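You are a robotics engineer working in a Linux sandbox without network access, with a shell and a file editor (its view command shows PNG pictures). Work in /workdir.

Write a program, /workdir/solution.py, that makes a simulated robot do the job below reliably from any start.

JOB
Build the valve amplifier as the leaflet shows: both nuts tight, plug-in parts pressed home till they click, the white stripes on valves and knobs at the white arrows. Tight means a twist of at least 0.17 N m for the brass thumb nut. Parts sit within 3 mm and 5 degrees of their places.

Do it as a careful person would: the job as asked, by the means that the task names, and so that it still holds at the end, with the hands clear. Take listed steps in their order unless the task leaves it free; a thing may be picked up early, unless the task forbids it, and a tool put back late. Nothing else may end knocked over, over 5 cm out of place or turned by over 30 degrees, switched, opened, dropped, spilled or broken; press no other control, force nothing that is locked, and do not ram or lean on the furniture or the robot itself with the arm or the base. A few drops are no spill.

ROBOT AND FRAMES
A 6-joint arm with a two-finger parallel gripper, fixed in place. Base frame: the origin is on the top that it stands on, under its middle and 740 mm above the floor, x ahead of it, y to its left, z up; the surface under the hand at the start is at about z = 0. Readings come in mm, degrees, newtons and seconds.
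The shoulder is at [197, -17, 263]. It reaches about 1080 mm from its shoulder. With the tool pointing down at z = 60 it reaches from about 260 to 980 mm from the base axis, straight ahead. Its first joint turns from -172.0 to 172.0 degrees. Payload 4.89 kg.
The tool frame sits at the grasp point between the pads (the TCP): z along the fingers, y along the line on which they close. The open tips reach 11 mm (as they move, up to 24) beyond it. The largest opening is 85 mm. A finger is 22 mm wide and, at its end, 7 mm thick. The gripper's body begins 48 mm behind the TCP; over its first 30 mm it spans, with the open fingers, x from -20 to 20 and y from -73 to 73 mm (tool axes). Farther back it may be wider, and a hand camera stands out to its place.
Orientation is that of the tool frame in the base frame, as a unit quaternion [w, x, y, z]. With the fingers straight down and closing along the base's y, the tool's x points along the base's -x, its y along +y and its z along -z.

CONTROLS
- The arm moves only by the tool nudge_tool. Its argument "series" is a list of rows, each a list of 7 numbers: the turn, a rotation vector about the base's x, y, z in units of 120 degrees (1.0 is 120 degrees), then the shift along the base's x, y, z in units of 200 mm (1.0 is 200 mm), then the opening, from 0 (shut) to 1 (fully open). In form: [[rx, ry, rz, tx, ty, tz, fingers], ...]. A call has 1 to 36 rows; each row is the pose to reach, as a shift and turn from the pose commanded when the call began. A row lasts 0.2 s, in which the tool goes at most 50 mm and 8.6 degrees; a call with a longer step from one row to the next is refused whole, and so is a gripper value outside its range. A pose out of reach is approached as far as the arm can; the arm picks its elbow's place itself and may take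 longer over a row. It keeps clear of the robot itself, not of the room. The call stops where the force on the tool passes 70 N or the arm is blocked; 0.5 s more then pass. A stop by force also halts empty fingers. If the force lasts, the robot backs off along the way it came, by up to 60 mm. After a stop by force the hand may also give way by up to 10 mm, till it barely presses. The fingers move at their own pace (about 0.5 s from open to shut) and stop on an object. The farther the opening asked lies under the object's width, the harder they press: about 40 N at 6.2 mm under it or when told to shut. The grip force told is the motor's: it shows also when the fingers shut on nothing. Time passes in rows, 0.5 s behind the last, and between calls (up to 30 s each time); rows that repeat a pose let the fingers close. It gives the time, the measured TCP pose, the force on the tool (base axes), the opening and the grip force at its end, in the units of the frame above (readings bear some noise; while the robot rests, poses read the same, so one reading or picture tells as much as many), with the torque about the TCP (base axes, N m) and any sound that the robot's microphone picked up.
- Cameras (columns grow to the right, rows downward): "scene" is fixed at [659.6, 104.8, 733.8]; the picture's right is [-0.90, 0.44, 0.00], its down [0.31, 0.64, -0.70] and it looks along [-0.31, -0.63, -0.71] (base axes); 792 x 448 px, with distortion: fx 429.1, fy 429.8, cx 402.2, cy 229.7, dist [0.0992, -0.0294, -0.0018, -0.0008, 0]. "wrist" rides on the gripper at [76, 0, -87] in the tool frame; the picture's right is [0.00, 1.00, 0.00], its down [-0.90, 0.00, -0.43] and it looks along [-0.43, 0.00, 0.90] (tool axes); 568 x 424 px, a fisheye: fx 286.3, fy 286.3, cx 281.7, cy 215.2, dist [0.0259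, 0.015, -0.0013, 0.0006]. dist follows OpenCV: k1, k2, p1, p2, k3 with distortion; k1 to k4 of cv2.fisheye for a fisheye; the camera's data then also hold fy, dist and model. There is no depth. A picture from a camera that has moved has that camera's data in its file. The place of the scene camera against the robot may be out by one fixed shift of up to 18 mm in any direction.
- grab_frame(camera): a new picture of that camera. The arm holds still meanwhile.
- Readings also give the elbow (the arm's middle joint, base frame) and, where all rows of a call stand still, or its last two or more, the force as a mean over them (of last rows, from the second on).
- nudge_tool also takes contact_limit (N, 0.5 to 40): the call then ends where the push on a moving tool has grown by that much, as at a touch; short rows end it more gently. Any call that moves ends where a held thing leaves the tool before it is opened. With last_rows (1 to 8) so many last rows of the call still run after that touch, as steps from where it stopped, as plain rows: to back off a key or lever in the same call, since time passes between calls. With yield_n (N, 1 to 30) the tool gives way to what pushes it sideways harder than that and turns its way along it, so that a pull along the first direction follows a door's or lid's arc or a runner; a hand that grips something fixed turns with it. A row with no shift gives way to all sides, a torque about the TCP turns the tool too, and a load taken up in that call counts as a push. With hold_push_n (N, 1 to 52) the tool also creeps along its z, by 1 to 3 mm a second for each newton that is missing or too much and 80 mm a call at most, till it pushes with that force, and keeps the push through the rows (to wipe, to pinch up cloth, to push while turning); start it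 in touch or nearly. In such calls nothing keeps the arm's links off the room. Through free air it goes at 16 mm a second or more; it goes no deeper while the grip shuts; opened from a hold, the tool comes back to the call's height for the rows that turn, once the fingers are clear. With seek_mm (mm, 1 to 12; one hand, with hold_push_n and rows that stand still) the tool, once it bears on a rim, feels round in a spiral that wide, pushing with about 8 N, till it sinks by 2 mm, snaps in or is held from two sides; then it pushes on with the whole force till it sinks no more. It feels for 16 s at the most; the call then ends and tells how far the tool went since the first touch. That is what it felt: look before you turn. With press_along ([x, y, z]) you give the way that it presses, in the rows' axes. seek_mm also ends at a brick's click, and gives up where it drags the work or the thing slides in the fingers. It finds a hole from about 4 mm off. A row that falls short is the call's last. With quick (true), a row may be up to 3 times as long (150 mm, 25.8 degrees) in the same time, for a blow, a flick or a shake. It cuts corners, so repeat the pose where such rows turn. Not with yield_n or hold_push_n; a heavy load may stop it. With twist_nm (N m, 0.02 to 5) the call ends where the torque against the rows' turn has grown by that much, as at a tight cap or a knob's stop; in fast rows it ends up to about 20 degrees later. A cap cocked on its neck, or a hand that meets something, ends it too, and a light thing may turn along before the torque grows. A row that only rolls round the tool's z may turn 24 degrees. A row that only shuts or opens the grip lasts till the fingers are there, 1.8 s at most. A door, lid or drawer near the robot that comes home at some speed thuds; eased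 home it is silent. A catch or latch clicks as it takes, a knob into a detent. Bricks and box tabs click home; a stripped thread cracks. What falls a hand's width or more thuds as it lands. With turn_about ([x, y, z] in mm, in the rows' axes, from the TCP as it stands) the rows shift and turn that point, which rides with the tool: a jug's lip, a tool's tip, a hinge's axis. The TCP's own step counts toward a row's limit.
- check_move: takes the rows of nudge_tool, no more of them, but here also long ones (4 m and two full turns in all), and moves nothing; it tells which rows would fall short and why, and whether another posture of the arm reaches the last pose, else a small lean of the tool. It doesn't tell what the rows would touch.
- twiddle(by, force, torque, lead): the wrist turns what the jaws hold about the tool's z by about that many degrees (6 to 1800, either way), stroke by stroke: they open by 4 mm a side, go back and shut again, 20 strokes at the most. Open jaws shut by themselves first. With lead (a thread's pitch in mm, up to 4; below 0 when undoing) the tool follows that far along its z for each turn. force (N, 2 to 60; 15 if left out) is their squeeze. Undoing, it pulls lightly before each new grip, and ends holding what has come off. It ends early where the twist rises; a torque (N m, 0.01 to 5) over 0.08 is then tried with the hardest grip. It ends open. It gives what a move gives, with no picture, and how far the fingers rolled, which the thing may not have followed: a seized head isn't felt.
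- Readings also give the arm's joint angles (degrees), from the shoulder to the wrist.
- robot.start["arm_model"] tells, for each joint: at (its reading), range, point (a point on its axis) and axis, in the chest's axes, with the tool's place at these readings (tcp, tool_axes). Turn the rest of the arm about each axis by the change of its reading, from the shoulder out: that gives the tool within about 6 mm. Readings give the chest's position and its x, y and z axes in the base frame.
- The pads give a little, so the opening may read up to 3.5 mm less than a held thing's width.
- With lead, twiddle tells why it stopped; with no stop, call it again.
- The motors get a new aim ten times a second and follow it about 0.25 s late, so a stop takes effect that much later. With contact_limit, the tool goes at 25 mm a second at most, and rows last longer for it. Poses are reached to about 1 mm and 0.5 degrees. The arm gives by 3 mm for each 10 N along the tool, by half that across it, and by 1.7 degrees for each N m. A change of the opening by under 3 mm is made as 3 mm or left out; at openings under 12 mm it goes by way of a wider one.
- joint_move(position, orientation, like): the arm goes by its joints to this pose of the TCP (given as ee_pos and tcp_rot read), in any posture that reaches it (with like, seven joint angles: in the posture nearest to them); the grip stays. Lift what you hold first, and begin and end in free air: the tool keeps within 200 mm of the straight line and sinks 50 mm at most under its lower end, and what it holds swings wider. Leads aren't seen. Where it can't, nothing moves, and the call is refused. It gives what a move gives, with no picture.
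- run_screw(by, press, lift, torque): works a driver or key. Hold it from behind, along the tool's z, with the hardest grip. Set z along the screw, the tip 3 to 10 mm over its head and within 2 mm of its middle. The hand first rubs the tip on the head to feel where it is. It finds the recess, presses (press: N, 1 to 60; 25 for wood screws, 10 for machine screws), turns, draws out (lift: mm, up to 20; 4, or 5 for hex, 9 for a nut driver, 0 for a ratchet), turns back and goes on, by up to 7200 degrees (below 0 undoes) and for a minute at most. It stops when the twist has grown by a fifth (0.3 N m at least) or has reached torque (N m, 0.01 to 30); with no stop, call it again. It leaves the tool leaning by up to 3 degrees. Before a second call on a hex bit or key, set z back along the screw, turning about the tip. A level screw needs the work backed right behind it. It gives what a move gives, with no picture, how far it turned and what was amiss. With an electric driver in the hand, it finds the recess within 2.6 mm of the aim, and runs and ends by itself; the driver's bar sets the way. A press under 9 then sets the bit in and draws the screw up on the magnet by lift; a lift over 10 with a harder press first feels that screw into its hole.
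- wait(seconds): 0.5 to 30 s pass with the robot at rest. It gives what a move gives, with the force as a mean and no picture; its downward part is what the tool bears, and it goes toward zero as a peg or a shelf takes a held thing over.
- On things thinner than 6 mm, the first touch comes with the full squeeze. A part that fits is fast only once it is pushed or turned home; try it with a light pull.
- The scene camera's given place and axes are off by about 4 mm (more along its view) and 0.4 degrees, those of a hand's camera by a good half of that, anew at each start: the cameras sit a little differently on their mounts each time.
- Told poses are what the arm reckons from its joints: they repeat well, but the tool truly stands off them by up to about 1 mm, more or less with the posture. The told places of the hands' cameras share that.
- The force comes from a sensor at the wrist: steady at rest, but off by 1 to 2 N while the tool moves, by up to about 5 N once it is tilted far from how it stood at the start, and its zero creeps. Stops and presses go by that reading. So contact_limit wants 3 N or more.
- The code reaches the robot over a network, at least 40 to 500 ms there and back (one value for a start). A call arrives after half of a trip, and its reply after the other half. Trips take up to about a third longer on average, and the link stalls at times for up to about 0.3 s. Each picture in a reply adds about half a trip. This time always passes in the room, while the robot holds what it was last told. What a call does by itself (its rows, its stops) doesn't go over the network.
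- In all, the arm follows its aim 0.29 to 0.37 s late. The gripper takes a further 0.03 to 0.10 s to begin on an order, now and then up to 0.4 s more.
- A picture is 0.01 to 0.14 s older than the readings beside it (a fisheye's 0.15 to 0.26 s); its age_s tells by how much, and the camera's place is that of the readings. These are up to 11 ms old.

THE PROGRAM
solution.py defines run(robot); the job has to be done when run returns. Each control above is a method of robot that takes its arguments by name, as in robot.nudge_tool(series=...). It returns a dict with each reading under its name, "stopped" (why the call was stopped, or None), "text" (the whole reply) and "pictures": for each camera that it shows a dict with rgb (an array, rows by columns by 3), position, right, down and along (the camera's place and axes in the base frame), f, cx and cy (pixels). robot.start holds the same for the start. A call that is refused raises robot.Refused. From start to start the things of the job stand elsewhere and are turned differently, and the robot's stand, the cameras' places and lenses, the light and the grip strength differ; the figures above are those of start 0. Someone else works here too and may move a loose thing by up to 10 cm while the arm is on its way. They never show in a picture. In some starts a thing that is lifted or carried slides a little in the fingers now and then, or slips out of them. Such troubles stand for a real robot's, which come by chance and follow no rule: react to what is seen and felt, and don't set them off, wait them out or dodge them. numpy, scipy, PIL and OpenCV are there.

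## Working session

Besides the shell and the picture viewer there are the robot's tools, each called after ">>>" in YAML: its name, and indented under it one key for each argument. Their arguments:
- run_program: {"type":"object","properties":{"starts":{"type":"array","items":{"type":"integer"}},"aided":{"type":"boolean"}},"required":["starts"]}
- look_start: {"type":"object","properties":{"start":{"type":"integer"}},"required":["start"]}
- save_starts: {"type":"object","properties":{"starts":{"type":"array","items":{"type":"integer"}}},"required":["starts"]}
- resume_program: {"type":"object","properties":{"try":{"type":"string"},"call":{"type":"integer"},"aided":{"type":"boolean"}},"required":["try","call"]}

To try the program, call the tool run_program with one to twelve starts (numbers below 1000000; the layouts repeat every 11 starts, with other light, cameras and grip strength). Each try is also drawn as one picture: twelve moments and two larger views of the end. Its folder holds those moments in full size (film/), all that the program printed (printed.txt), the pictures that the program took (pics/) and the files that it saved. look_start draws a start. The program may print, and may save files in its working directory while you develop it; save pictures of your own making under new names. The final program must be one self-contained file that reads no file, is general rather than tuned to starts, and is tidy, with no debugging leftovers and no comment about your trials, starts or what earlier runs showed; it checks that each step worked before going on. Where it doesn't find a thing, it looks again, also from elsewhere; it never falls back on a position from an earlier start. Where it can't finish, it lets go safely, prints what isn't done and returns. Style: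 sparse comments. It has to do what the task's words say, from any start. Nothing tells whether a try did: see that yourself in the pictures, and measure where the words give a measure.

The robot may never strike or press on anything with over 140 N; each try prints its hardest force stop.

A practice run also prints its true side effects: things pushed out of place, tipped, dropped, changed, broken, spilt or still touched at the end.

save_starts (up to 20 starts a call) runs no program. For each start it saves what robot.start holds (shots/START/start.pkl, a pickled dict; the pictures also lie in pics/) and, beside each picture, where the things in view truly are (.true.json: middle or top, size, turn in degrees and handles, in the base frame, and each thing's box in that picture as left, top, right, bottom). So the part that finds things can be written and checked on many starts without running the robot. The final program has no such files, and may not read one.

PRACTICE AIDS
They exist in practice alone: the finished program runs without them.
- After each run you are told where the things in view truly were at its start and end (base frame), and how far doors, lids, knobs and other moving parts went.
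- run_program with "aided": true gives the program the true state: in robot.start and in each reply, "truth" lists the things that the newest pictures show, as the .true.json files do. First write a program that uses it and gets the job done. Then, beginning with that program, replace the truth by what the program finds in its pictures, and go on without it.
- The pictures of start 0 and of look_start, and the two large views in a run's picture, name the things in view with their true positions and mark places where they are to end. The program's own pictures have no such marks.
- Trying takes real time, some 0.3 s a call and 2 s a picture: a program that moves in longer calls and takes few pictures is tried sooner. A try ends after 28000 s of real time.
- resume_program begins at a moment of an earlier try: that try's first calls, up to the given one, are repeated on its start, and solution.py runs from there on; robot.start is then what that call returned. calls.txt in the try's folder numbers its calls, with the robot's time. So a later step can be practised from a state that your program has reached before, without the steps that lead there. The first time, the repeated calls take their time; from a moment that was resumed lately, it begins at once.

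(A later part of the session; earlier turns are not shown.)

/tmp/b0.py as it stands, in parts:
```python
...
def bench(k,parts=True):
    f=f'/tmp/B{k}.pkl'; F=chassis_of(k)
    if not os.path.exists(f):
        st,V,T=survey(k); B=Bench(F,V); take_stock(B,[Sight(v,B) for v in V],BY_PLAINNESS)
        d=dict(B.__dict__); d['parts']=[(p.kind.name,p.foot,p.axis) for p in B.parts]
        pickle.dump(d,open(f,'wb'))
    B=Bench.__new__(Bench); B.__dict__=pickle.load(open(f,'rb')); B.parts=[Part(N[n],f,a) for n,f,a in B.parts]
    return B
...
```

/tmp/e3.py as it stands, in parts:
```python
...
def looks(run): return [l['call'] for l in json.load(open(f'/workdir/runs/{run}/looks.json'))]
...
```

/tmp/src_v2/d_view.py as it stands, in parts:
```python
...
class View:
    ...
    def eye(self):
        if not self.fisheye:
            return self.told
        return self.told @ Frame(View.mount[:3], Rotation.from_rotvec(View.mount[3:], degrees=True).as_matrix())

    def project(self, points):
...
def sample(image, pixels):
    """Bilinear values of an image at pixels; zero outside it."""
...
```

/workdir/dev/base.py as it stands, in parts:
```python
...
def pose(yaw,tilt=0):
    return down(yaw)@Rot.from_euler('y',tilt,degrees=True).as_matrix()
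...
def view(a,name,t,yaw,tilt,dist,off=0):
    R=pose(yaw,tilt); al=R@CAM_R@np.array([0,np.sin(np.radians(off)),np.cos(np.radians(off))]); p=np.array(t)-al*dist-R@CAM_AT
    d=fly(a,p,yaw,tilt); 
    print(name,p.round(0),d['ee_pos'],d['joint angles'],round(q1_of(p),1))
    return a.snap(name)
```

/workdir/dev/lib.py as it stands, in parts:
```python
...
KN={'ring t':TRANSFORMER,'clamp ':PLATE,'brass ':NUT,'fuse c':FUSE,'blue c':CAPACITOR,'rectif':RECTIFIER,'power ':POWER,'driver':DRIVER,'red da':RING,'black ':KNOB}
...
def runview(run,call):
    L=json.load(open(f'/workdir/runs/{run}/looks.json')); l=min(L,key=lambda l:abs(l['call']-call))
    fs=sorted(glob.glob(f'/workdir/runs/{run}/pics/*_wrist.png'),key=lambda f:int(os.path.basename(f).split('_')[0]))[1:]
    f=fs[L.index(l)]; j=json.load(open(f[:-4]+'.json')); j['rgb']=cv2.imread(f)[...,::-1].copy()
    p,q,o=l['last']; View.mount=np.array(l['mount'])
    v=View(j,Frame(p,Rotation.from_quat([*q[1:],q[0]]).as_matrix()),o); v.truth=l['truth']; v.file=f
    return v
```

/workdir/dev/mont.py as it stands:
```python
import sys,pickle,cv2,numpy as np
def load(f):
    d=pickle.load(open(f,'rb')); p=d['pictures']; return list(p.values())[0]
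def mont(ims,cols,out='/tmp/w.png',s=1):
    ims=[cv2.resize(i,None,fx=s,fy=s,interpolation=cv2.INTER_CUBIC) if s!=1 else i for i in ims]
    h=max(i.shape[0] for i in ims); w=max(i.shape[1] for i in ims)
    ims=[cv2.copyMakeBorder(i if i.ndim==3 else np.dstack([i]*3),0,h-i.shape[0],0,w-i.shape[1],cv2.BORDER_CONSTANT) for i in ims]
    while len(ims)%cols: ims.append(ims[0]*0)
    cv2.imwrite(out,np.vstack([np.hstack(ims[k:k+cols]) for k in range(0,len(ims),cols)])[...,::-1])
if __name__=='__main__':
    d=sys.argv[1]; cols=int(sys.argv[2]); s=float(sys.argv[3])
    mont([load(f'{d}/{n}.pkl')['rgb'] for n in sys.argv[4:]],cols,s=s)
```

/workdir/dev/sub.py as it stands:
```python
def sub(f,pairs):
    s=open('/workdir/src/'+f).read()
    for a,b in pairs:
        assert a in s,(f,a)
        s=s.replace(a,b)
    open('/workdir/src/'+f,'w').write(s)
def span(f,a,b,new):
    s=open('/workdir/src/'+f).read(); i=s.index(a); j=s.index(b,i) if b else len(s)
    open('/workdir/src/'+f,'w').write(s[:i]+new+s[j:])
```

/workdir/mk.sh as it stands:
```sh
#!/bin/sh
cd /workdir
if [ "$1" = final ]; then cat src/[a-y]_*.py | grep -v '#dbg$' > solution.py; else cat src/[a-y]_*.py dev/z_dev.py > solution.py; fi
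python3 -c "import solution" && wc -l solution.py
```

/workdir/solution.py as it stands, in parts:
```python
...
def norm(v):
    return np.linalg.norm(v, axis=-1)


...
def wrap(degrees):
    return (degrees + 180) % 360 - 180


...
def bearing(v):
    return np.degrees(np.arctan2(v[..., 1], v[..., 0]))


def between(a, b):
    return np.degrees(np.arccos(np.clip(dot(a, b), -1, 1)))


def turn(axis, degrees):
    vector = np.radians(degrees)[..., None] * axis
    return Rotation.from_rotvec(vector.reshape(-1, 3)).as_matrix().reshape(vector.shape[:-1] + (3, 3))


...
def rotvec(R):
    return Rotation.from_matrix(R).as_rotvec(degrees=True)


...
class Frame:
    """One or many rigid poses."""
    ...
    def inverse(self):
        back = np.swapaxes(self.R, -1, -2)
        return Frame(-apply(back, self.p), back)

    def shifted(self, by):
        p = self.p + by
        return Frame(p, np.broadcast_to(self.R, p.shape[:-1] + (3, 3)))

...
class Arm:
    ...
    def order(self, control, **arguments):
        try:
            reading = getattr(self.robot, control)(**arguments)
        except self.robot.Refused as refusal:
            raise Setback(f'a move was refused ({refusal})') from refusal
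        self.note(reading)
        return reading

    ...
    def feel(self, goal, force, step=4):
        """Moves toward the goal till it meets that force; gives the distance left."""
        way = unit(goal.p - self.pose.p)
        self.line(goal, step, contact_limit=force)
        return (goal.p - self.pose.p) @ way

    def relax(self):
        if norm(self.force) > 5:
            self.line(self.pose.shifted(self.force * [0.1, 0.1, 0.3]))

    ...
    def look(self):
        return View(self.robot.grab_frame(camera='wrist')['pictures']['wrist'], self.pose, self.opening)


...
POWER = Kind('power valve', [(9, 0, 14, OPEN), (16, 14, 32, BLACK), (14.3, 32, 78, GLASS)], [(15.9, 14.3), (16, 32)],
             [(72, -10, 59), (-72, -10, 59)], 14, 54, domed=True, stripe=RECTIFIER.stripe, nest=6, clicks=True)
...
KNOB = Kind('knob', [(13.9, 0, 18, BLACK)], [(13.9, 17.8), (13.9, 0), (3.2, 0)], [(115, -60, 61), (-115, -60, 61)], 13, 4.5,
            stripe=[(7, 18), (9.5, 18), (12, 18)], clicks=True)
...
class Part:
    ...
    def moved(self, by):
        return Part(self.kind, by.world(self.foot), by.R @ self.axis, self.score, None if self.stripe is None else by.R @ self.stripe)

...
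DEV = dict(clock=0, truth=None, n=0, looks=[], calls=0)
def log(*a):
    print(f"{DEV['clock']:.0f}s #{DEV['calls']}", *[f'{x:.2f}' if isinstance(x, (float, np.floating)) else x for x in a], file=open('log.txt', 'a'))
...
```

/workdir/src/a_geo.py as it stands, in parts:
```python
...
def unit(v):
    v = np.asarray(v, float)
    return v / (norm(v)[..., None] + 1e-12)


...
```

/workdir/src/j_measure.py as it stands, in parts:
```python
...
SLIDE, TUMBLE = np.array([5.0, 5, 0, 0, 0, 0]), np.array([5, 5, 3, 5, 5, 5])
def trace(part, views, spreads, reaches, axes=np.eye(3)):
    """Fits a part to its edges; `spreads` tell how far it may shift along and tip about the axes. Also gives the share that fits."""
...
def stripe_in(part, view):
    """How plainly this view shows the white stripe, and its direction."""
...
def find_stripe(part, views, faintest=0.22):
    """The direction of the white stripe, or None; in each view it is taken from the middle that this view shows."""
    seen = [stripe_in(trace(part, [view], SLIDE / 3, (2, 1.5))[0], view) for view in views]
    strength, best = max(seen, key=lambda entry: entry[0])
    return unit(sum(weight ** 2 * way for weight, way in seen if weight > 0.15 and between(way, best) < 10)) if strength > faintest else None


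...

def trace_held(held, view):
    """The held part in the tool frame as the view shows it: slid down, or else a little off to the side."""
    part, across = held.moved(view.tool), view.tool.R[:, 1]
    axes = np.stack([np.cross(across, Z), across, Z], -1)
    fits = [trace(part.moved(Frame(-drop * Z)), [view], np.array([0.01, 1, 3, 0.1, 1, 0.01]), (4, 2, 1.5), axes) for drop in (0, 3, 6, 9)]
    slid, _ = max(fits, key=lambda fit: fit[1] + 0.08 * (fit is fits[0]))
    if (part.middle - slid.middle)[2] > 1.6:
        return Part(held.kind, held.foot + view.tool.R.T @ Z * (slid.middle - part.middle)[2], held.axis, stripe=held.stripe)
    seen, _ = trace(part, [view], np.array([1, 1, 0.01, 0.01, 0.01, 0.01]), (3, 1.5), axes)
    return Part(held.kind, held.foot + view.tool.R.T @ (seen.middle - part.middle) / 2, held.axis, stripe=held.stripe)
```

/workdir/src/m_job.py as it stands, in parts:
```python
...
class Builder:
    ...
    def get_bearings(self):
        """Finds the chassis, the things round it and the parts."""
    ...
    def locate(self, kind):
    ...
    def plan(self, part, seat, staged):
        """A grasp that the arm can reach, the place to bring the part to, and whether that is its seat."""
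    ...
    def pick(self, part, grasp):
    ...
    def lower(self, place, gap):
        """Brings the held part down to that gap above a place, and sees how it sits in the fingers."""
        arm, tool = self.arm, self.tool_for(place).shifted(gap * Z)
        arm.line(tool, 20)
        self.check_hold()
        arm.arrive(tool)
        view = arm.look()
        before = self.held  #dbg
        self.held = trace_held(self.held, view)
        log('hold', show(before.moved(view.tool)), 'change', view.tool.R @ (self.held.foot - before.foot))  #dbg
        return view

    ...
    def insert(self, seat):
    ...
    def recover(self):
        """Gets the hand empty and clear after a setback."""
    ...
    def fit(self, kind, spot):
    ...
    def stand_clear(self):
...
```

```bash
cd /workdir && cat > /tmp/ed5.py <<'EOF'
exec(open('/workdir/dev/sub.py').read())
span('j_measure.py',"def trace_held(held, view):",None,'''def trace_held(held, view):
    """The held part in the tool frame as the view shows it: slid down, or else a little off to the side, and perhaps turned."""
    part, across = held.moved(view.tool), view.tool.R[:, 1]
    axes = np.stack([np.cross(across, Z), across, Z], -1)
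    fits = [trace(part.moved(Frame(-drop * Z)), [view], np.array([0.01, 1, 3, 0.1, 1, 0.01]), (4, 2, 1.5), axes) for drop in (0, 3, 6, 9)]
    slid, _ = max(fits, key=lambda fit: fit[1] + 0.08 * (fit is fits[0]))
    if (part.middle - slid.middle)[2] > 1.6:
        part.foot += (slid.middle - part.middle) * Z
    else:
        part.foot += (trace(part, [view], np.array([1, 1, 0.01, 0.01, 0.01, 0.01]), (3, 1.5), axes)[0].middle - part.middle) / 2
    stripe = None if part.stripe is None else find_stripe(part, [view], 0.35)
    if stripe is not None and between(stripe, part.stripe) < 35:
        part.stripe = stripe
    return part.moved(view.tool.inverse())


''')
sub('m_job.py',[("view.tool.R @ (self.held.foot - before.foot))  #dbg","view.tool.R @ (self.held.foot - before.foot), None if before.stripe is None else (round(bearing(view.tool.R @ before.stripe), 1), round(bearing(view.tool.R @ self.held.stripe), 1)))  #dbg")])
EOF
python3 /tmp/ed5.py; ./mk.sh; cat > dev/x_turn.py <<'EOF'
def _run(robot):
    b = Builder(robot); b.get_bearings(); arm = b.arm
    real_let_go = b.let_go
    def stripe_now(tag, seat):
        v = arm.look(); p = Part(b.held.kind, seat.p); s = find_stripe(p, [v])
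        T = [(t['centre'], t['yaw'], t['tilt']) for t in DEV['truth'] if norm(t['centre'] - p.middle) < 20 or 'chassis' in t['name']]
        log('   STRIPE', tag, None if s is None else wrap(bearing(s) - bearing(-b.bench.chassis.R[:, 1])), T, arm.force)
    for kind, i, off in ((KNOB, 0, 9.0), (POWER, 0, -9.0)):
        seat = b.bench.chassis @ Frame(kind.seats[i], turn(Z, -90.0 + off))
        def let_go():
            arm.relax(); stripe_now('snapped', seat)
            for k in range(2):
                by = Frame(seat.p) @ Frame([0, 0, 0], turn(Z, -off / 2)) @ Frame(-seat.p)
                goal = by @ arm.pose; way, twist = goal.p - arm.pose.p, rotvec(goal.R @ arm.pose.R.T)
                sh = np.minimum(np.arange(1, 7) / 4, 1)[:, None]
                r = arm.order('nudge_tool', series=np.c_[twist * sh / 120, way * sh / 200, 0 * sh].tolist(), twist_nm=0.4)
                log('   turned', r['ft_torque'], arm.stopped, arm.heard); stripe_now('turned', seat)
            if robot.start['ee_pos'][0] < 135:
                for f in (6, 12, 20):
                    z = arm.pose.p[2]; arm.feel(arm.pose.shifted(14 * Z), f, 1.5); log('   pull', f, arm.pose.p[2] - z, arm.force, arm.stopped, arm.heard); stripe_now('pulled', seat)
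                    if not arm.stopped: break
                    arm.relax()
            real_let_go()
        try:
            part = b.locate(kind); grasp, place, direct = b.plan(part, seat, 1); b.pick(part, grasp)
            b.let_go = let_go; b.insert(place); b.let_go = real_let_go
        except Setback as e:
            b.let_go = real_let_go; log('SETBACK', e); b.recover()
    b.stand_clear()
EOF
cat dev/x_turn.py >> solution.py
```

```text
1890 solution.py
```

>>> run_program:
  starts: [0,1,11,12]
  aided: true

```text
start 0: the program ran to its end; ended at 236 s after 124 calls; force stops 0; side effects: none; picture: runs/018_start0/film.png
truly, at the start (base frame, mm): amplifier chassis middle [371.0, -625.0, 52.0], turned -177.0 degrees; ring transformer middle [190.0, -965.0, 14.0], turned -25.0 degrees; clamp plate middle [140.0, -522.0, 6.0], turned -172.0 degrees; ring transformer middle [89.0, -858.0, 14.0], turned -10.0 degrees; clamp plate middle [112.0, -644.0, 6.0], turned -136.0 degrees; red damper ring middle [493.0, -166.0, 6.0], turned -84.0 degrees; red damper ring middle [221.0, -481.0, 6.0], turned 99.0 degrees; brass thumb nut middle [429.0, -784.0, 7.0], turned -50.0 degrees; brass thumb nut middle [238.0, -785.0, 7.0], turned -158.0 degrees; power valve middle [297.0, -472.0, 46.0], turned 20.0 degrees; driver valve middle [255.0, -374.0, 29.0], turned 103.0 degrees; blue capacitor middle [367.0, -868.0, 23.0], turned -78.0 degrees; black knob middle [351.0, -237.0, 9.0], turned 80.0 degrees; power valve middle [209.0, -422.0, 46.0], turned -73.0 degrees; driver valve middle [255.0, -265.0, 42.0], turned 90.0 degrees; blue capacitor middle [219.0, -876.0, 23.0], turned -107.0 degrees
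truly, at the end (base frame, mm): amplifier chassis middle [371.0, -625.0, 52.0], turned -177.0 degrees; ring transformer middle [190.0, -965.0, 14.0], turned -25.0 degrees; clamp plate middle [140.0, -522.0, 6.0], turned -172.0 degrees; ring transformer middle [89.0, -858.0, 14.0], turned -10.0 degrees; clamp plate middle [112.0, -644.0, 6.0], turned -136.0 degrees; red damper ring middle [493.0, -166.0, 6.0], turned -84.0 degrees; red damper ring middle [221.0, -481.0, 6.0], turned 99.0 degrees; brass thumb nut middle [429.0, -784.0, 7.0], turned -50.0 degrees; brass thumb nut middle [238.0, -785.0, 7.0], turned -158.0 degrees; power valve middle [299.0, -621.0, 106.0], turned 174.0 degrees; driver valve middle [255.0, -374.0, 29.0], turned 103.0 degrees; blue capacitor middle [367.0, -868.0, 23.0], turned -78.0 degrees; black knob middle [253.0, -573.0, 71.0], turned -174.0 degrees; power valve middle [209.0, -422.0, 46.0], turned -73.0 degrees; driver valve middle [255.0, -265.0, 42.0], turned 90.0 degrees; blue capacitor middle [219.0, -876.0, 23.0], turned -107.0 degrees

start 1: the program ran to its end; ended at 226 s after 136 calls; force stops 0; side effects: none; picture: runs/018_start1/film.png
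truly, at the start (base frame, mm): amplifier chassis middle [285.0, -550.0, 52.0], turned 90.0 degrees; ring transformer middle [562.0, -703.0, 14.0], turned 51.0 degrees; clamp plate middle [506.0, -573.0, 6.0], turned 48.0 degrees; ring transformer middle [308.0, -912.0, 14.0], turned 147.0 degrees; clamp plate middle [225.0, -905.0, 6.0], turned 90.0 degrees; red damper ring middle [439.0, -263.0, 6.0], turned 149.0 degrees; red damper ring middle [365.0, -157.0, 6.0], turned -92.0 degrees; brass thumb nut middle [413.0, -630.0, 7.0], turned -6.0 degrees; brass thumb nut middle [372.0, -840.0, 7.0], turned 49.0 degrees; power valve middle [132.0, -257.0, 46.0], turned -15.0 degrees; driver valve middle [307.0, -327.0, 42.0], turned 89.0 degrees; blue capacitor middle [457.0, -752.0, 23.0], turned 161.0 degrees; black knob middle [543.0, -297.0, 9.0], turned -134.0 degrees; power valve middle [240.0, -257.0, 52.0], turned 89.0 degrees; driver valve middle [348.0, -254.0, 29.0], turned 29.0 degrees; blue capacitor middle [168.0, -785.0, 23.0], turned -125.0 degrees
truly, at the end (base frame, mm): amplifier chassis middle [285.0, -550.0, 52.0], turned 90.0 degrees; ring transformer middle [562.0, -703.0, 14.0], turned 51.0 degrees; clamp plate middle [506.0, -573.0, 6.0], turned 48.0 degrees; ring transformer middle [308.0, -912.0, 14.0], turned 147.0 degrees; clamp plate middle [225.0, -905.0, 6.0], turned 90.0 degrees; red damper ring middle [439.0, -263.0, 6.0], turned 149.0 degrees; red damper ring middle [365.0, -157.0, 6.0], turned -92.0 degrees; brass thumb nut middle [413.0, -630.0, 7.0], turned -6.0 degrees; brass thumb nut middle [372.0, -840.0, 7.0], turned 49.0 degrees; power valve middle [132.0, -257.0, 46.0], turned -15.0 degrees; driver valve middle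 [307.0, -327.0, 42.0], turned 89.0 degrees; blue capacitor middle [457.0, -752.0, 23.0], turned 161.0 degrees; black knob middle [343.0, -435.0, 70.0], turned 90.0 degrees; power valve middle [293.0, -477.0, 106.0], turned 79.0 degrees; driver valve middle [348.0, -254.0, 29.0], turned 29.0 degrees; blue capacitor middle [168.0, -785.0, 23.0], turned -125.0 degrees

start 11: the program ran to its end; ended at 205 s after 113 calls; force stops 0; side effects: none; picture: runs/018_start11/film.png
truly, at the start (base frame, mm): amplifier chassis middle [371.0, -625.0, 52.0], turned -177.0 degrees; ring transformer middle [190.0, -965.0, 14.0], turned -25.0 degrees; clamp plate middle [140.0, -522.0, 6.0], turned -172.0 degrees; ring transformer middle [89.0, -858.0, 14.0], turned -10.0 degrees; clamp plate middle [112.0, -644.0, 6.0], turned -136.0 degrees; red damper ring middle [493.0, -166.0, 6.0], turned -84.0 degrees; red damper ring middle [221.0, -481.0, 6.0], turned 99.0 degrees; brass thumb nut middle [429.0, -784.0, 7.0], turned -50.0 degrees; brass thumb nut middle [238.0, -785.0, 7.0], turned -158.0 degrees; power valve middle [297.0, -472.0, 46.0], turned 20.0 degrees; driver valve middle [255.0, -374.0, 29.0], turned 103.0 degrees; blue capacitor middle [367.0, -868.0, 23.0], turned -78.0 degrees; black knob middle [351.0, -237.0, 9.0], turned 80.0 degrees; power valve middle [209.0, -422.0, 46.0], turned -73.0 degrees; driver valve middle [255.0, -265.0, 42.0], turned 90.0 degrees; blue capacitor middle [219.0, -876.0, 23.0], turned -107.0 degrees
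truly, at the end (base frame, mm): amplifier chassis middle [371.0, -625.0, 52.0], turned -177.0 degrees; ring transformer middle [190.0, -965.0, 14.0], turned -25.0 degrees; clamp plate middle [140.0, -522.0, 6.0], turned -172.0 degrees; ring transformer middle [89.0, -858.0, 14.0], turned -10.0 degrees; clamp plate middle [112.0, -644.0, 6.0], turned -136.0 degrees; red damper ring middle [493.0, -166.0, 6.0], turned -84.0 degrees; red damper ring middle [221.0, -481.0, 6.0], turned 99.0 degrees; brass thumb nut middle [429.0, -784.0, 7.0], turned -50.0 degrees; brass thumb nut middle [238.0, -785.0, 7.0], turned -158.0 degrees; power valve middle [299.0, -621.0, 105.0], turned 175.0 degrees; driver valve middle [255.0, -374.0, 29.0], turned 103.0 degrees; blue capacitor middle [367.0, -868.0, 23.0], turned -78.0 degrees; black knob middle [253.0, -574.0, 70.0], turned -174.0 degrees; power valve middle [209.0, -422.0, 46.0], turned -73.0 degrees; driver valve middle [255.0, -265.0, 42.0], turned 90.0 degrees; blue capacitor middle [219.0, -876.0, 23.0], turned -107.0 degrees

start 12: the program ran to its end; ended at 232 s after 109 calls; force stops 0; side effects: none; picture: runs/018_start12/film.png
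truly, at the start (base frame, mm): amplifier chassis middle [285.0, -550.0, 52.0], turned 90.0 degrees; ring transformer middle [562.0, -703.0, 14.0], turned 51.0 degrees; clamp plate middle [506.0, -573.0, 6.0], turned 48.0 degrees; ring transformer middle [308.0, -912.0, 14.0], turned 147.0 degrees; clamp plate middle [225.0, -905.0, 6.0], turned 90.0 degrees; red damper ring middle [439.0, -263.0, 6.0], turned 149.0 degrees; red damper ring middle [365.0, -157.0, 6.0], turned -92.0 degrees; brass thumb nut middle [413.0, -630.0, 7.0], turned -6.0 degrees; brass thumb nut middle [372.0, -840.0, 7.0], turned 49.0 degrees; power valve middle [132.0, -257.0, 46.0], turned -15.0 degrees; driver valve middle [307.0, -327.0, 42.0], turned 89.0 degrees; blue capacitor middle [457.0, -752.0, 23.0], turned 161.0 degrees; black knob middle [543.0, -297.0, 9.0], turned -134.0 degrees; power valve middle [240.0, -257.0, 52.0], turned 89.0 degrees; driver valve middle [348.0, -254.0, 29.0], turned 29.0 degrees; blue capacitor middle [168.0, -785.0, 23.0], turned -125.0 degrees
truly, at the end (base frame, mm): amplifier chassis middle [285.0, -550.0, 52.0], turned 90.0 degrees; ring transformer middle [562.0, -703.0, 14.0], turned 51.0 degrees; clamp plate middle [506.0, -573.0, 6.0], turned 48.0 degrees; ring transformer middle [308.0, -912.0, 14.0], turned 147.0 degrees; clamp plate middle [225.0, -905.0, 6.0], turned 90.0 degrees; red damper ring middle [439.0, -263.0, 6.0], turned 149.0 degrees; red damper ring middle [365.0, -157.0, 6.0], turned -92.0 degrees; brass thumb nut middle [413.0, -630.0, 7.0], turned -6.0 degrees; brass thumb nut middle [372.0, -840.0, 7.0], turned 49.0 degrees; power valve middle [132.0, -257.0, 46.0], turned -15.0 degrees; driver valve middle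 [307.0, -327.0, 42.0], turned 89.0 degrees; blue capacitor middle [457.0, -752.0, 23.0], turned 161.0 degrees; black knob middle [343.0, -435.0, 70.0], turned 90.0 degrees; power valve middle [293.0, -478.0, 105.0], turned 77.0 degrees; driver valve middle [348.0, -254.0, 29.0], turned 29.0 degrees; blue capacitor middle [168.0, -785.0, 23.0], turned -125.0 degrees
```

```bash
cd /workdir; for s in 0 1 11 12; do echo == $s; grep -v "rival\|busy\|stock\|chassis\|local" runs/018_start$s/log.txt | cut -c1-220; done
```

```text
== 0
111s #47 study <knob [ 352. -237.    9.] s7.0 T[-1. -0.  0.] y-10> [6.9, 6.4]
111s #47 stripe -9.15
111s #47 plan True 0.45 [60.   0.   0.   4.5  0.   0. ] 13 [ 253.6  -574.12   61.  ] [-59.94  23.31 144.44 167.75  90.    69.21] [-84.14  32.4  105.43 137.84  90.   -66.37]
120s #51 near <knob [ 351.7 -237.     9. ] s7.0 T[-0.7 -0.   0. ] y-10> [-0.22  0.02  0.  ] 6.96 0.75
130s #57 grip 27.70 [ 0.3  0.1 -0.2] [-0.25 -0.64 -0.36]
140s #63 hold <knob [ 253.7 -573.9   94.9] s7.0 T[ 0.3 -0.1  0.1] y-258> change [ 0.48  0.01 -0.  ] (np.float64(102.4), np.float64(102.4))
147s #67   at [ 0.08 -0.21 -0.9 ] [0.  0.  1.1]  STOP
147s #67   at [ 0.08 -0.21 -0.9 ] [0.  0.  1.1]  STOP
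147s #67   at [ 0.08 -0.21 -0.9 ] [0.  0.  1.1]  STOP
150s #68 IN knob -7.10 snap
152s #70    STRIPE snapped 13.27 [([371.0, -625.0, 52.0], -177.0, 0), ([253.0, -574.0, 70.0], -164.0, 0)] [ 1.3 -2.2  5.6]
154s #71 HEARD pop
154s #71    turned [0.08, 0.04, 0.06] None snappop
154s #72    STRIPE turned 10.02 [([371.0, -625.0, 52.0], -177.0, 0), ([253.0, -574.0, 70.0], -168.0, 0)] [-1.4 -1.   6. ]
157s #73    turned [0.12, -0.05, 0.08] None snappop
157s #74    STRIPE turned 5.50 [([371.0, -625.0, 52.0], -177.0, 0), ([253.0, -574.0, 70.0], -173.0, 0)] [-1.8 -1.1  5.7]
159s #75    pull 6 0.00 [ 0.5 -2.1 -1.6] stopped in row 5: the force on the tool changed by as much as was asked; the commanded pose now lies on the row's line, as far along as the tool got snappopsnap
159s #76    STRIPE pulled 6.38 [([371.0, -625.0, 52.0], -177.0, 0), ([253.0, -574.0, 70.0], -173.0, 0)] [ 0.5 -2.1 -1.6]
161s #77    pull 12 0.00 [ 0.6  1.8 -0.9] stopped in row 5: the force on the tool changed by as much as was asked; the commanded pose now lies on the row's line, as far along as the tool got snappopsnap
161s #78    STRIPE pulled 6.22 [([371.0, -625.0, 52.0], -177.0, 0), ([253.0, -573.0, 70.0], -173.0, 0)] [ 0.6  1.8 -0.9]
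165s #79 HEARD pop
165s #79    pull 20 13.60 [ 0.5  0.  -0.8] None snappopsnappop
165s #80    STRIPE pulled None [([371.0, -625.0, 52.0], -177.0, 0), ([253.0, -573.0, 84.0], -173.0, 0)] [ 0.5  0.  -0.8]
177s #87 study <power [ 297.1 -472.2   46. ] s5.8 T[-0.1  0.2  0. ] y-70> [5.9, 5.1]
177s #87 stripe None
182s #89 study <power [ 296.5 -472.3   46. ] s5.7 T[0.5 0.3 0. ] y-70> [5.7, 5.0, 5.4]
182s #89 stripe -68.84
182s #89 plan True 2.03 [ 30.   -10.    -1.97  55.91   0.     0.  ] 13 [ 299.34 -621.62   59.  ] [-75.08  28.91 111.89 132.84  96.1  144.21] [-81.61  31.34 101.43 142.39  87.28 -15.6 ]
187s #93 near <power [ 296.3 -472.4   46. ] s5.7 T[0.7 0.4 0. ] y-70> [-0.23 -0.13  0.  ] 4.47 0.57
198s #99 grip 28.90 [0.  0.3 0. ] [ 0.05 -0.24  0.82]
209s #105 hold <power [ 299.6 -621.1  131.3] s5.7 T[0.4 0.1 0.7] y83> change [ 0.37 -0.06  0.  ] (np.float64(84.2), np.float64(82.1))
215s #108   at [-0.14  0.08 -1.13] [ 0.1 -0.4  0.9]  STOP
215s #108   at [-0.14  0.08 -1.13] [ 0.1 -0.4  0.9]  STOP
215s #108   at [-0.14  0.08 -1.13] [ 0.1 -0.4  0.9]  STOP
218s #109 IN power valve -0.36 snap
218s #110    STRIPE snapped -9.34 [([371.0, -625.0, 52.0], -177.0, 0), ([299.0, -621.0, 105.0], 175.0, 0)] [-0.4  0.4  1. ]
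220s #111    turned [-0.06, -0.27, 0.18] stopped in row 3: the torque grew by the amount asked; the commanded pose is now the measured one snap
220s #112    STRIPE turned -9.53 [([371.0, -625.0, 52.0], -177.0, 0), ([299.0, -621.0, 105.0], 175.0, 0)] [-1.4  0.8 -0.2]
222s #113    turned [0.05, -0.02, 0.15] stopped in row 4: the torque grew by the amount asked; the commanded pose is now the measured one snap
222s #114    STRIPE turned -9.67 [([371.0, -625.0, 52.0], -177.0, 0), ([299.0, -621.0, 105.0], 175.0, 0)] [-0.6  0.2  0.3]
223s #115    pull 6 0.00 [-1.   0.3 -0.7] stopped in row 4: the force on the tool changed by as much as was asked; the commanded pose now lies on the row's line, as far along as the tool got snap
223s #116    STRIPE pulled -9.57 [([371.0, -625.0, 52.0], -177.0, 0), ([299.0, -621.0, 105.0], 175.0, 0)] [-1.   0.3 -0.7]
226s #117    pull 12 0.00 [-1.6  2.4 -3. ] stopped in row 6: the force on the tool changed by as much as was asked; the commanded pose now lies on the row's line, as far along as the tool got snap
226s #118    STRIPE pulled -9.98 [([371.0, -625.0, 52.0], -177.0, 0), ([299.0, -621.0, 105.0], 175.0, 0)] [-1.6  2.4 -3. ]
229s #119 HEARD pop
229s #119    pull 20 14.00 [ 0.1 -0.4 -1.3] None snappop
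229s #120    STRIPE pulled None [([371.0, -625.0, 52.0], -177.0, 0), ([299.0, -621.0, 119.0], 175.0, 0)] [ 0.1 -0.4 -1.3]
236s #124 END cpu 45.78
== 1
99s #46 study <knob [ 543.5 -297.8    9. ] s6.9 T[-0.5  0.8  0. ] y-224> [6.5, 6.5]
99s #46 stripe 135.35
99s #46 plan True 0.33 [0.  0.  0.  4.5 0.  0. ] 13 [ 342.97 -435.92   61.  ] [-45.28  36.08 112.98 149.06  90.    -0.62] [-71.95  24.26 120.26 144.52  90.    99.13]
104s #50 near <knob [ 543.2 -297.9    9. ] s6.9 T[-0.2  0.9  0. ] y-224> [-0.32 -0.18  0.  ] 6.51 0.75
111s #55 grip 27.50 [-0.3 -0.4  0.6] [-0.1  -0.05 -0.16]
121s #61 hold <knob [ 342.3 -435.9   95.6] s6.9 ax[-0.01  0.    1.  ] T[0.7 0.9 0.4] y10> change [ 0.13  0.38 -0.  ] (np.float64(8.9), np.float64(9.2))
126s #65   at [ -0.49   0.87 -11.9 ] [0.3 0.  0.7]  STOP
128s #66   at [  0.3    0.28 -10.6 ] [ 0.9  0.  -0.1]  STOP
134s #71   at [  1.98   0.53 -11.39] [-0.3  0.3  0.6]  STOP
135s #72   at [  1.78   0.5  -11.19] [0.4 0.2 1.2]  STOP
142s #77   at [ 0.89 -1.24 -1.4 ] [ 0.6 -0.3  0.7]  STOP
142s #77   at [ 0.89 -1.24 -1.4 ] [ 0.6 -0.3  0.7]  STOP
142s #77   at [ 0.89 -1.24 -1.4 ] [ 0.6 -0.3  0.7]  STOP
144s #78 IN knob -0.00 snap
144s #79    STRIPE snapped 9.26 [([285.0, -550.0, 52.0], 90.0, 0), ([343.0, -435.0, 70.0], 99.0, 0)] [-0.1  0.7  0.6]
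147s #80    turned [0.04, 0.1, 0.06] None snap
147s #81    STRIPE turned 4.61 [([285.0, -550.0, 52.0], 90.0, 0), ([343.0, -435.0, 70.0], 95.0, 0)] [ 0.6 -0.1  0.3]
149s #82    turned [0.02, 0.01, 0.03] None snap
149s #83    STRIPE turned 0.25 [([285.0, -550.0, 52.0], 90.0, 0), ([343.0, -435.0, 70.0], 90.0, 0)] [0.  0.  0.5]
150s #84    pull 6 0.00 [-0.3 -0.2  0.1] stopped in row 4: the force on the tool changed by as much as was asked; the commanded pose now lies on the row's line, as far along as the tool got snap
150s #85    STRIPE pulled 0.47 [([285.0, -550.0, 52.0], 90.0, 0), ([343.0, -435.0, 70.0], 90.0, 0)] [-0.3 -0.2  0.1]
152s #86    pull 12 0.00 [-1.9  2.1 -0.6] stopped in row 5: the force on the tool changed by as much as was asked; the commanded pose now lies on the row's line, as far along as the tool got snap
152s #87    STRIPE pulled 0.41 [([285.0, -550.0, 52.0], 90.0, 0), ([342.0, -435.0, 70.0], 90.0, 0)] [-1.9  2.1 -0.6]
155s #88    pull 20 8.10 [ -2.7  -5.5 -17.1] None snap
155s #89    STRIPE pulled 0.16 [([284.0, -551.0, 56.0], 90.0, 2), ([341.0, -436.0, 78.0], 90.0, 1)] [ -2.7  -5.5 -17.1]
172s #98 study <power [ 239.6 -257.    52.2] s4.1 T[ 0.4  0.  -0.1] y-1> [3.8, 4.0]
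172s #98 stripe -1.45
172s #98 plan True 2.44 [330.   -10.    -1.97  55.91   0.     0.  ] 13 [ 292.91 -478.84   59.  ] [-74.41   6.74 146.08 145.46  96.8  137.48] [-75.73  23.18 108.98 124.11  95.95 143.78]
183s #103 near <power [ 239.4 -257.3   52.2] s4.1 T[ 0.6  0.3 -0.1] y-1> [-0.23 -0.27  0.  ] 3.79 0.51
192s #109 grip 28.90 [-0.1  0.3  1. ] [0.43 0.39 0.46]
200s #115 hold <power [ 292.8 -479.1  130.8] s4.1 T[0.2 1.1 0.2] y-8> change [-0.26  0.23  0.  ] (np.float64(-9.2), np.float64(-3.4))
205s #119   at [ -2.51  -0.29 -10.53] [-0.1  0.2  0.1]  STOP
208s #120   at [ 0.01 -0.29 -1.02] [-0.4  0.1  2.1]  STOP
208s #120   at [ 0.01 -0.29 -1.02] [-0.4  0.1  2.1]  STOP
210s #121 IN power valve -0.30 snap
210s #122    STRIPE snapped -10.88 [([285.0, -550.0, 52.0], 90.0, 0), ([293.0, -478.0, 105.0], 76.0, 0)] [-0.9  1.7  1.2]
212s #123    turned [0.1, 0.01, 0.42] stopped in row 3: the torque grew by the amount asked; the commanded pose is now the measured one snap
212s #124    STRIPE turned -11.35 [([285.0, -550.0, 52.0], 90.0, 0), ([293.0, -478.0, 105.0], 76.0, 0)] [-0.3  0.3  1.4]
213s #125    turned [0.07, 0.02, 0.21] stopped in row 4: the torque grew by the amount asked; the commanded pose is now the measured one snap
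213s #126    STRIPE turned -11.29 [([285.0, -550.0, 52.0], 90.0, 0), ([293.0, -478.0, 105.0], 76.0, 0)] [ 0.2 -0.2  0.7]
215s #127    pull 6 0.00 [-0.2  0.3  0.2] stopped in row 3: the force on the tool changed by as much as was asked; the commanded pose now lies on the row's line, as far along as the tool got snap
215s #128    STRIPE pulled -11.30 [([285.0, -550.0, 52.0], 90.0, 0), ([293.0, -478.0, 105.0], 76.0, 0)] [-0.2  0.3  0.2]
217s #129    pull 12 0.00 [-0.1  0.3 -0.5] stopped in row 5: the force on the tool changed by as much as was asked; the commanded pose now lies on the row's line, as far along as the tool got snap
217s #130    STRIPE pulled -11.28 [([285.0, -550.0, 52.0], 90.0, 0), ([293.0, -478.0, 105.0], 76.0, 0)] [-0.1  0.3 -0.5]
220s #131 HEARD pop
220s #131    pull 20 14.10 [ 0.1  0.2 -0.2] None snappop
220s #132    STRIPE pulled None [([285.0, -550.0, 52.0], 90.0, 0), ([293.0, -477.0, 119.0], 76.0, 0)] [ 0.1  0.2 -0.2]
226s #136 END cpu 43.60
== 11
102s #46 study <knob [ 351.2 -236.5    9. ] s7.4 T[-0.2 -0.5  0. ] y-10> [6.6, 7.2]
102s #46 stripe -8.85
102s #46 plan True 0.45 [60.   0.   0.   4.5  0.   0. ] 13 [ 252.93 -573.94   61.  ] [-60.01  23.26 144.57 167.84  90.    68.84] [-84.21  32.37 105.5  137.87  90.   -66.49]
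108s #50 near <knob [ 351.3 -236.3    9. ] s7.4 T[-0.3 -0.7  0. ] y-10> [0.06 0.2  0.  ] 7.10 0.81
117s #56 grip 27.60 [0.  0.5 0.4] [ 0.9  -0.18  0.04]
126s #62 hold <knob [ 253.2 -574.    95.4] s7.4 ax[0.   0.01 1.  ] T[ 0.8 -0.   0.6] y-258> change [ 0.09  0.06 -0.  ] (np.float64(102.4), np.float64(102.4))
133s #66   at [-0.06 -0.11 -1.1 ] [-0.3  0.2  1.2]  STOP
133s #66   at [-0.06 -0.11 -1.1 ] [-0.3  0.2  1.2]  STOP
133s #66   at [-0.06 -0.11 -1.1 ] [-0.3  0.2  1.2]  STOP
136s #67 IN knob -5.20 snap
138s #69    STRIPE snapped 10.75 [([371.0, -625.0, 52.0], -177.0, 0), ([253.0, -574.0, 70.0], -166.0, 0)] [ 1.8 -0.6  6.5]
140s #70    turned [-0.01, 0.08, 0.04] None snap
140s #71    STRIPE turned 6.51 [([371.0, -625.0, 52.0], -177.0, 0), ([253.0, -574.0, 70.0], -170.0, 0)] [ 1.8 -0.1  6.8]
142s #72    turned [-0.06, -0.07, 0.04] None snap
142s #73    STRIPE turned 3.23 [([371.0, -625.0, 52.0], -177.0, 0), ([253.0, -574.0, 70.0], -174.0, 0)] [ 1.3 -0.8  6.6]
155s #81 study <power [ 296.5 -471.9   46.2] s5.3 T[ 0.5 -0.1 -0.1] y-70> [5.5, 4.7]
155s #81 stripe None
160s #83 study <power [ 296.2 -471.9   46.2] s5.4 T[ 0.8 -0.1 -0.1] y-70> [5.4, 4.7, 5.0]
160s #83 stripe -68.66
160s #83 plan True 2.03 [ 30.   -10.    -1.97  55.91   0.     0.  ] 13 [ 298.73 -621.39   59.  ] [-75.19  28.85 111.91 132.7   95.93 143.89] [-81.67  31.29 101.5  142.42  87.26 -15.72]
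165s #87 near <power [ 296.1 -472.    46.2] s5.4 T[ 0.9  0.  -0.1] y-70> [-0.07 -0.17  0.  ] 4.35 0.57
174s #93 grip 28.80 [0.4 0.  0. ] [-0.28 -0.15 -0.14]
185s #99 hold <power [ 299.  -621.   130.8] s5.4 ax[0. 0. 1.] T[-0.  -0.   0.2] y84> change [ 0.01  0.12 -0.  ] (np.float64(84.4), np.float64(83.1))
192s #103   at [ 0.01 -0.07 -1.22] [0.1 0.3 1.2]  STOP
192s #103   at [ 0.01 -0.07 -1.22] [0.1 0.3 1.2]  STOP
192s #103   at [ 0.01 -0.07 -1.22] [0.1 0.3 1.2]  STOP
195s #104 IN power valve 0.10 snap
195s #105    STRIPE snapped -10.25 [([371.0, -625.0, 52.0], -177.0, 0), ([299.0, -622.0, 105.0], 175.0, 0)] [0.  0.8 1.5]
196s #106    turned [0.01, 0.05, 0.32] stopped in row 3: the torque grew by the amount asked; the commanded pose is now the measured one snap
196s #107    STRIPE turned -9.98 [([371.0, -625.0, 52.0], -177.0, 0), ([299.0, -621.0, 105.0], 175.0, 0)] [-0.2  0.5  0.9]
198s #108    turned [-0.04, 0.01, 0.7] stopped in row 4: the torque grew by the amount asked; the commanded pose is now the measured one snap
198s #109    STRIPE turned -9.84 [([371.0, -625.0, 52.0], -177.0, 0), ([299.0, -621.0, 105.0], 175.0, 0)] [-0.7  0.   0.2]
205s #113 END cpu 44.52
== 12
116s #46 study <knob [ 543.1 -296.1    9. ] s7.2 T[-0.1 -0.9  0. ] y-224> [6.7, 6.8]
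116s #46 stripe 136.56
116s #46 plan True 0.34 [0.  0.  0.  4.5 0.  0. ] 13 [ 343.05 -434.27   61.  ] [-45.19  35.98 113.19 149.18  90.    -1.75] [-71.89  24.13 120.48 144.62  90.    99.1 ]
122s #50 near <knob [ 542.8 -296.1    9. ] s7.2 T[ 0.2 -0.9  0. ] y-224> [-0.33  0.04  0.  ] 6.34 0.74
133s #56 grip 27.50 [1.1 0.5 2.3] [-0.66 -0.6  -0.06]
144s #62 hold <knob [ 342.7 -434.3   94.8] s7.2 T[-0.7 -0.7  0.2] y8> change [-0.21  0.08 -0.  ] (np.float64(8.8), np.float64(8.2))
152s #66   at [ 0.22  0.36 -1.4 ] [0.5 0.5 1.1]  STOP
152s #66   at [ 0.22  0.36 -1.4 ] [0.5 0.5 1.1]  STOP
152s #66   at [ 0.22  0.36 -1.4 ] [0.5 0.5 1.1]  STOP
155s #67 IN knob -0.10 snap
155s #68    STRIPE snapped 9.51 [([285.0, -550.0, 52.0], 90.0, 0), ([343.0, -435.0, 70.0], 99.0, 0)] [-0.2  0.9  1.7]
158s #69    turned [-0.12, 0.09, 0.03] None snap
158s #70    STRIPE turned 4.50 [([285.0, -550.0, 52.0], 90.0, 0), ([343.0, -435.0, 70.0], 95.0, 0)] [0.6 0.7 0.6]
161s #71    turned [-0.16, 0.03, 0.04] None snap
161s #72    STRIPE turned 0.13 [([285.0, -550.0, 52.0], 90.0, 0), ([343.0, -435.0, 70.0], 90.0, 0)] [0.2 0.9 1.4]
178s #80 study <power [ 239.9 -255.7   52.2] s3.8 T[ 0.1 -1.3 -0.1] y-1> [3.9, 3.4]
178s #80 stripe -1.61
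178s #80 plan True 2.44 [330.   -10.    -1.97  55.91   0.     0.  ] 13 [ 293.06 -477.28   59.  ] [-74.31   6.63 146.2  145.44  96.76 137.74] [-75.66  23.04 109.2  124.19  95.95 143.74]
191s #85 near <power [ 239.5 -256.1   52.2] s3.8 T[ 0.5 -0.9 -0.1] y-1> [-0.37 -0.43  0.  ] 3.81 0.47
203s #91 grip 28.80 [0.7 1.1 0.7] [-0.05  0.44  0.66]
212s #97 hold <power [ 293.7 -476.9  131.6] s3.8 T[ 0.3 -0.1  0.4] y-8> change [-0.08 -0.15 -0.  ] (np.float64(-9.0), np.float64(-4.3))
217s #99   at [-0.29 -0.04 -1.07] [0.3 0.6 1.7]  STOP
217s #99   at [-0.29 -0.04 -1.07] [0.3 0.6 1.7]  STOP
217s #99   at [-0.29 -0.04 -1.07] [0.3 0.6 1.7]  STOP
220s #100 IN power valve -0.20 snap
220s #101    STRIPE snapped -10.73 [([285.0, -550.0, 52.0], 90.0, 0), ([293.0, -478.0, 105.0], 77.0, 0)] [-0.8  2.   1.8]
222s #102    turned [-0.21, 0.07, 0.09] stopped in row 3: the torque grew by the amount asked; the commanded pose is now the measured one snap
222s #103    STRIPE turned -10.96 [([285.0, -550.0, 52.0], 90.0, 0), ([293.0, -478.0, 105.0], 77.0, 0)] [1.  0.7 1.2]
224s #104    turned [-0.12, -0.05, 0.17] stopped in row 4: the torque grew by the amount asked; the commanded pose is now the measured one snap
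224s #105    STRIPE turned -11.24 [([285.0, -550.0, 52.0], 90.0, 0), ([293.0, -478.0, 105.0], 77.0, 0)] [-0.5  0.5  1.7]
232s #109 END cpu 41.09
```

```bash
cd /workdir && cat > /tmp/a4.py <<'EOF'
exec(open('/workdir/dev/lib.py').read())
def log(*a): pass
D=[]
for run in ('017_start3','017_start6','015_start10','017_start8','018_start0','018_start1','018_start11','018_start12'):
    L=json.load(open(f'runs/{run}/looks.json'))
    for l in L[20:]:
        if not l['truth']: continue
        for t in l['truth']:
            kind=KN.get(t['name'][:6])
            if kind is POWER and t['tilt']<2 and norm(np.array(t['centre'])-l['last'][0])<200:
                v=runview(run,l['call']); p=Part(kind,np.array(t['centre'])-Z*kind.length/2)
                if sample(v.free,v.project(p.foot[None]+22*Z))[0]<0.5 and v.opening>35 or norm(v.eye.p-p.foot)>260: continue
                sight=unit(v.eye.p-p.foot-22*Z); az=wrap(t['yaw']-90-bearing(sight))
                if abs(az)>65 or between(sight,Z)<24: continue
                q=trace(p,[v],SLIDE/3,(2,1.5))[0]; E=[]
                for r in (16,16.5,17):
                    POWER.stripe=[(r,18),(r,22),(r,26)]; s,w=stripe_in(q,v); E.append(wrap(bearing(w)-t['yaw']+90))
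                lat=(q.foot-p.foot)@np.cross(Z,unit(sight*[1,1,0]))
                D.append((az,between(sight,Z),norm(v.eye.p-p.foot-22*Z),s,*E,lat,v.opening,run,l['call']))
for d in sorted(D):
    if d[3]>0.15: print(' '.join(f'{x:6.1f}' for x in d[:9]),*d[9:])
EOF
python3 /tmp/a4.py
```

```text
 -51.3   54.1  226.0    0.2  -10.0   -6.3   -3.4   -0.0   85.1 017_start6 525
 -50.9   43.6  240.4    0.2   -2.4    0.0    2.3   -0.5   85.1 017_start6 439
 -49.5   28.5  157.7    0.4   -3.9   -0.6    2.1   -0.1   28.1 017_start6 453
 -48.0   28.5  158.1    0.3  -10.2   -7.1   -3.7   -0.1   28.1 017_start6 455
 -45.3   28.4  161.4    0.5   -1.2    1.4    3.6    0.3   28.0 017_start3 534
 -45.2   27.9  161.1    0.2   -2.1    0.2    2.1   -0.3   28.1 015_start10 536
 -45.0   27.8  162.1    0.2   -1.6    0.8    2.9    0.2   28.0 017_start3 455
 -44.2   27.8  161.1    0.3   -6.5   -3.6   -1.2   -0.3   28.1 015_start10 534
 -42.4   49.3  185.5    0.3   -5.0   -2.8   -1.0    0.3   27.8 015_start10 667
 -42.2   52.0  225.7    0.2   -5.1   -3.0   -1.0    0.3   85.1 015_start10 496
 -41.4   46.6  232.5    0.3   -3.5   -1.5    0.1   -0.2   30.7 015_start10 612
 -41.2   51.1  215.8    0.3   -2.7   -0.9    0.9   -0.5   20.4 015_start10 561
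 -35.7   43.5  240.0    0.6   -1.2    0.3    1.6   -0.6   85.1 017_start6 464
 -33.4   35.4  154.7    0.5   -1.4    0.1    1.4    0.3   28.8 018_start11 109
 -32.7   34.8  159.4    0.7   -1.3    0.1    1.4   -0.0   28.9 018_start0 114
 -32.0   26.4  134.3    0.4   -2.1   -0.3    1.1    0.2   27.8 015_start10 698
 -32.0   35.2  154.9    0.4   -1.3    0.1    1.5    0.2   28.8 018_start11 107
 -31.9   34.6  159.1    0.7   -1.3    0.1    1.5    0.1   28.9 018_start0 116
 -31.7   28.7  200.3    0.5    0.5    1.9    3.2   -0.6   42.0 018_start11 87
 -31.6   34.7  159.5    0.7   -1.7   -0.3    1.1   -0.2   28.9 018_start0 118
 -31.3   34.6  159.2    0.6   -1.4    0.0    1.3   -0.1   28.9 018_start0 112
 -31.1   34.9  159.1    0.6   -1.6   -0.3    1.0   -0.2   28.9 018_start0 120
 -31.0   35.1  154.3    1.2    0.2    1.6    2.8   -0.1   28.8 018_start11 97
 -30.8   35.5  155.1    0.6   -2.0   -0.5    0.7   -0.0   28.8 018_start11 105
 -30.7   34.8  158.7    0.5   -0.5    0.9    2.3   -0.3   28.9 018_start0 105
 -30.7   28.8  203.3    0.6   -0.5    0.7    1.7   -0.5   42.1 018_start0 93
 -30.6   35.5  154.7    0.3   -0.8    0.5    1.8   -0.2   28.8 018_start11 99
 -30.3   34.9  158.7    0.6   -1.1    0.2    1.5   -0.0   28.9 018_start0 110
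 -29.9   34.4  158.9    1.3   -0.3    1.1    2.2   -0.2   28.9 018_start0 103
 -29.1   34.5  211.3    0.6   -3.3   -2.1   -0.9    0.1   85.1 017_start6 439
 -21.4   89.8  137.0    0.8   -0.0    0.7    1.5    0.3   31.6 017_start3 512
 -10.7   32.7  218.4    0.8   -0.6   -0.2    0.2   -1.0   85.3 018_start1 98
 -10.1   43.0  239.5    0.9    1.2    1.5    1.8   -0.7   85.2 018_start11 83
  -9.8   43.3  243.3    1.1    0.7    1.0    1.3   -0.7   85.0 018_start0 89
  -9.3   41.6  222.0    1.1   -0.4   -0.1    0.3    0.3   42.0 017_start8 455
  -9.2   32.0  216.0    0.5    0.9    1.3    1.6   -0.4   85.1 018_start12 80
  -8.8   52.8  153.4    1.4    0.8    1.1    1.3   -0.4   28.5 017_start8 445
  -1.2   42.9  242.5    1.3   -0.6   -0.6   -0.5   -0.3   85.3 018_start1 95
  -1.1   43.2  242.6    1.3    2.5    2.5    2.5    0.3   85.1 018_start12 77
   0.8   47.9  199.5    1.1   -1.3   -1.3   -1.3    0.1   41.5 017_start8 433
   1.1   52.8  153.1    1.4   -1.4   -1.4   -1.4   -0.3   28.8 017_start8 443
  13.2   43.3  152.6    1.1    0.2   -0.3   -0.8    0.3   28.1 017_start6 482
  13.9   43.3  153.2    1.3    0.1   -0.4   -1.0   -0.1   28.1 017_start6 480
  14.0   33.8  219.3    0.7   -0.5   -0.9   -1.3    0.1   42.2 017_start6 492
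  14.4   37.7  197.5    1.1    1.7    1.2    0.6   -0.3   42.2 017_start6 470
  18.2   50.1  241.8    0.9    1.3    0.6   -0.0    0.5   85.2 017_start3 611
  19.2   42.0  209.3    0.4    0.8    0.2   -0.4   -0.3   85.2 017_start3 609
  23.6   43.9  239.4    0.9    2.0    1.1    0.2    0.5   85.1 017_start6 437
  28.3   35.3  158.1    0.6    2.1    0.8   -0.4   -0.1   28.9 018_start1 126
  28.8   35.3  158.1    0.5    1.5    0.1   -1.1    0.2   28.9 018_start1 128
  28.9   35.3  158.1    0.6    2.0    0.6   -0.7    0.1   28.9 018_start1 130
  28.9   35.2  158.1    0.5    1.8    0.4   -0.9    0.1   28.9 018_start1 124
  29.6   29.0  203.2    0.7    1.7    0.5   -0.6   -0.4   41.6 018_start1 103
  29.7   35.4  158.7    0.6    0.2   -1.0   -2.3   -0.2   28.9 018_start1 132
  30.0   35.2  157.9    0.5    2.2    0.9   -0.5    0.0   28.9 018_start1 122
  30.1   34.9  158.1    0.5    3.2    1.8    0.4    0.1   28.8 018_start12 105
  30.6   29.0  204.0    0.6    3.6    2.3    1.1    0.3   41.9 018_start12 85
  30.8   34.9  158.2    0.4    3.1    1.6    0.2    0.2   28.8 018_start12 103
  30.8   34.7  158.5    0.5    0.2   -1.2   -2.5   -0.1   28.9 018_start1 115
  31.3   34.7  158.4    1.1    0.8   -0.7   -1.9    0.1   28.9 018_start1 113
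  31.6   35.0  157.9    0.5    3.5    2.0    0.5    0.2   28.8 018_start12 101
  31.8   34.8  158.2    1.2    3.2    1.6    0.3   -0.1   28.8 018_start12 95
  32.1   35.2  157.7    0.5    3.3    1.7    0.4   -0.4   28.8 018_start12 97
  37.3   44.7  224.7    0.8    1.1   -0.6   -2.1   -0.3   30.3 015_start10 638
  37.4   49.2  207.3    0.6    0.3   -1.4   -2.8   -0.1   20.4 015_start10 588
  46.3   28.0  161.5    0.5    1.6   -1.0   -3.2   -0.1   28.1 015_start10 479
  46.7   27.3  160.5    0.3   -1.6   -3.9   -6.0   -0.2   28.1 015_start10 481
```

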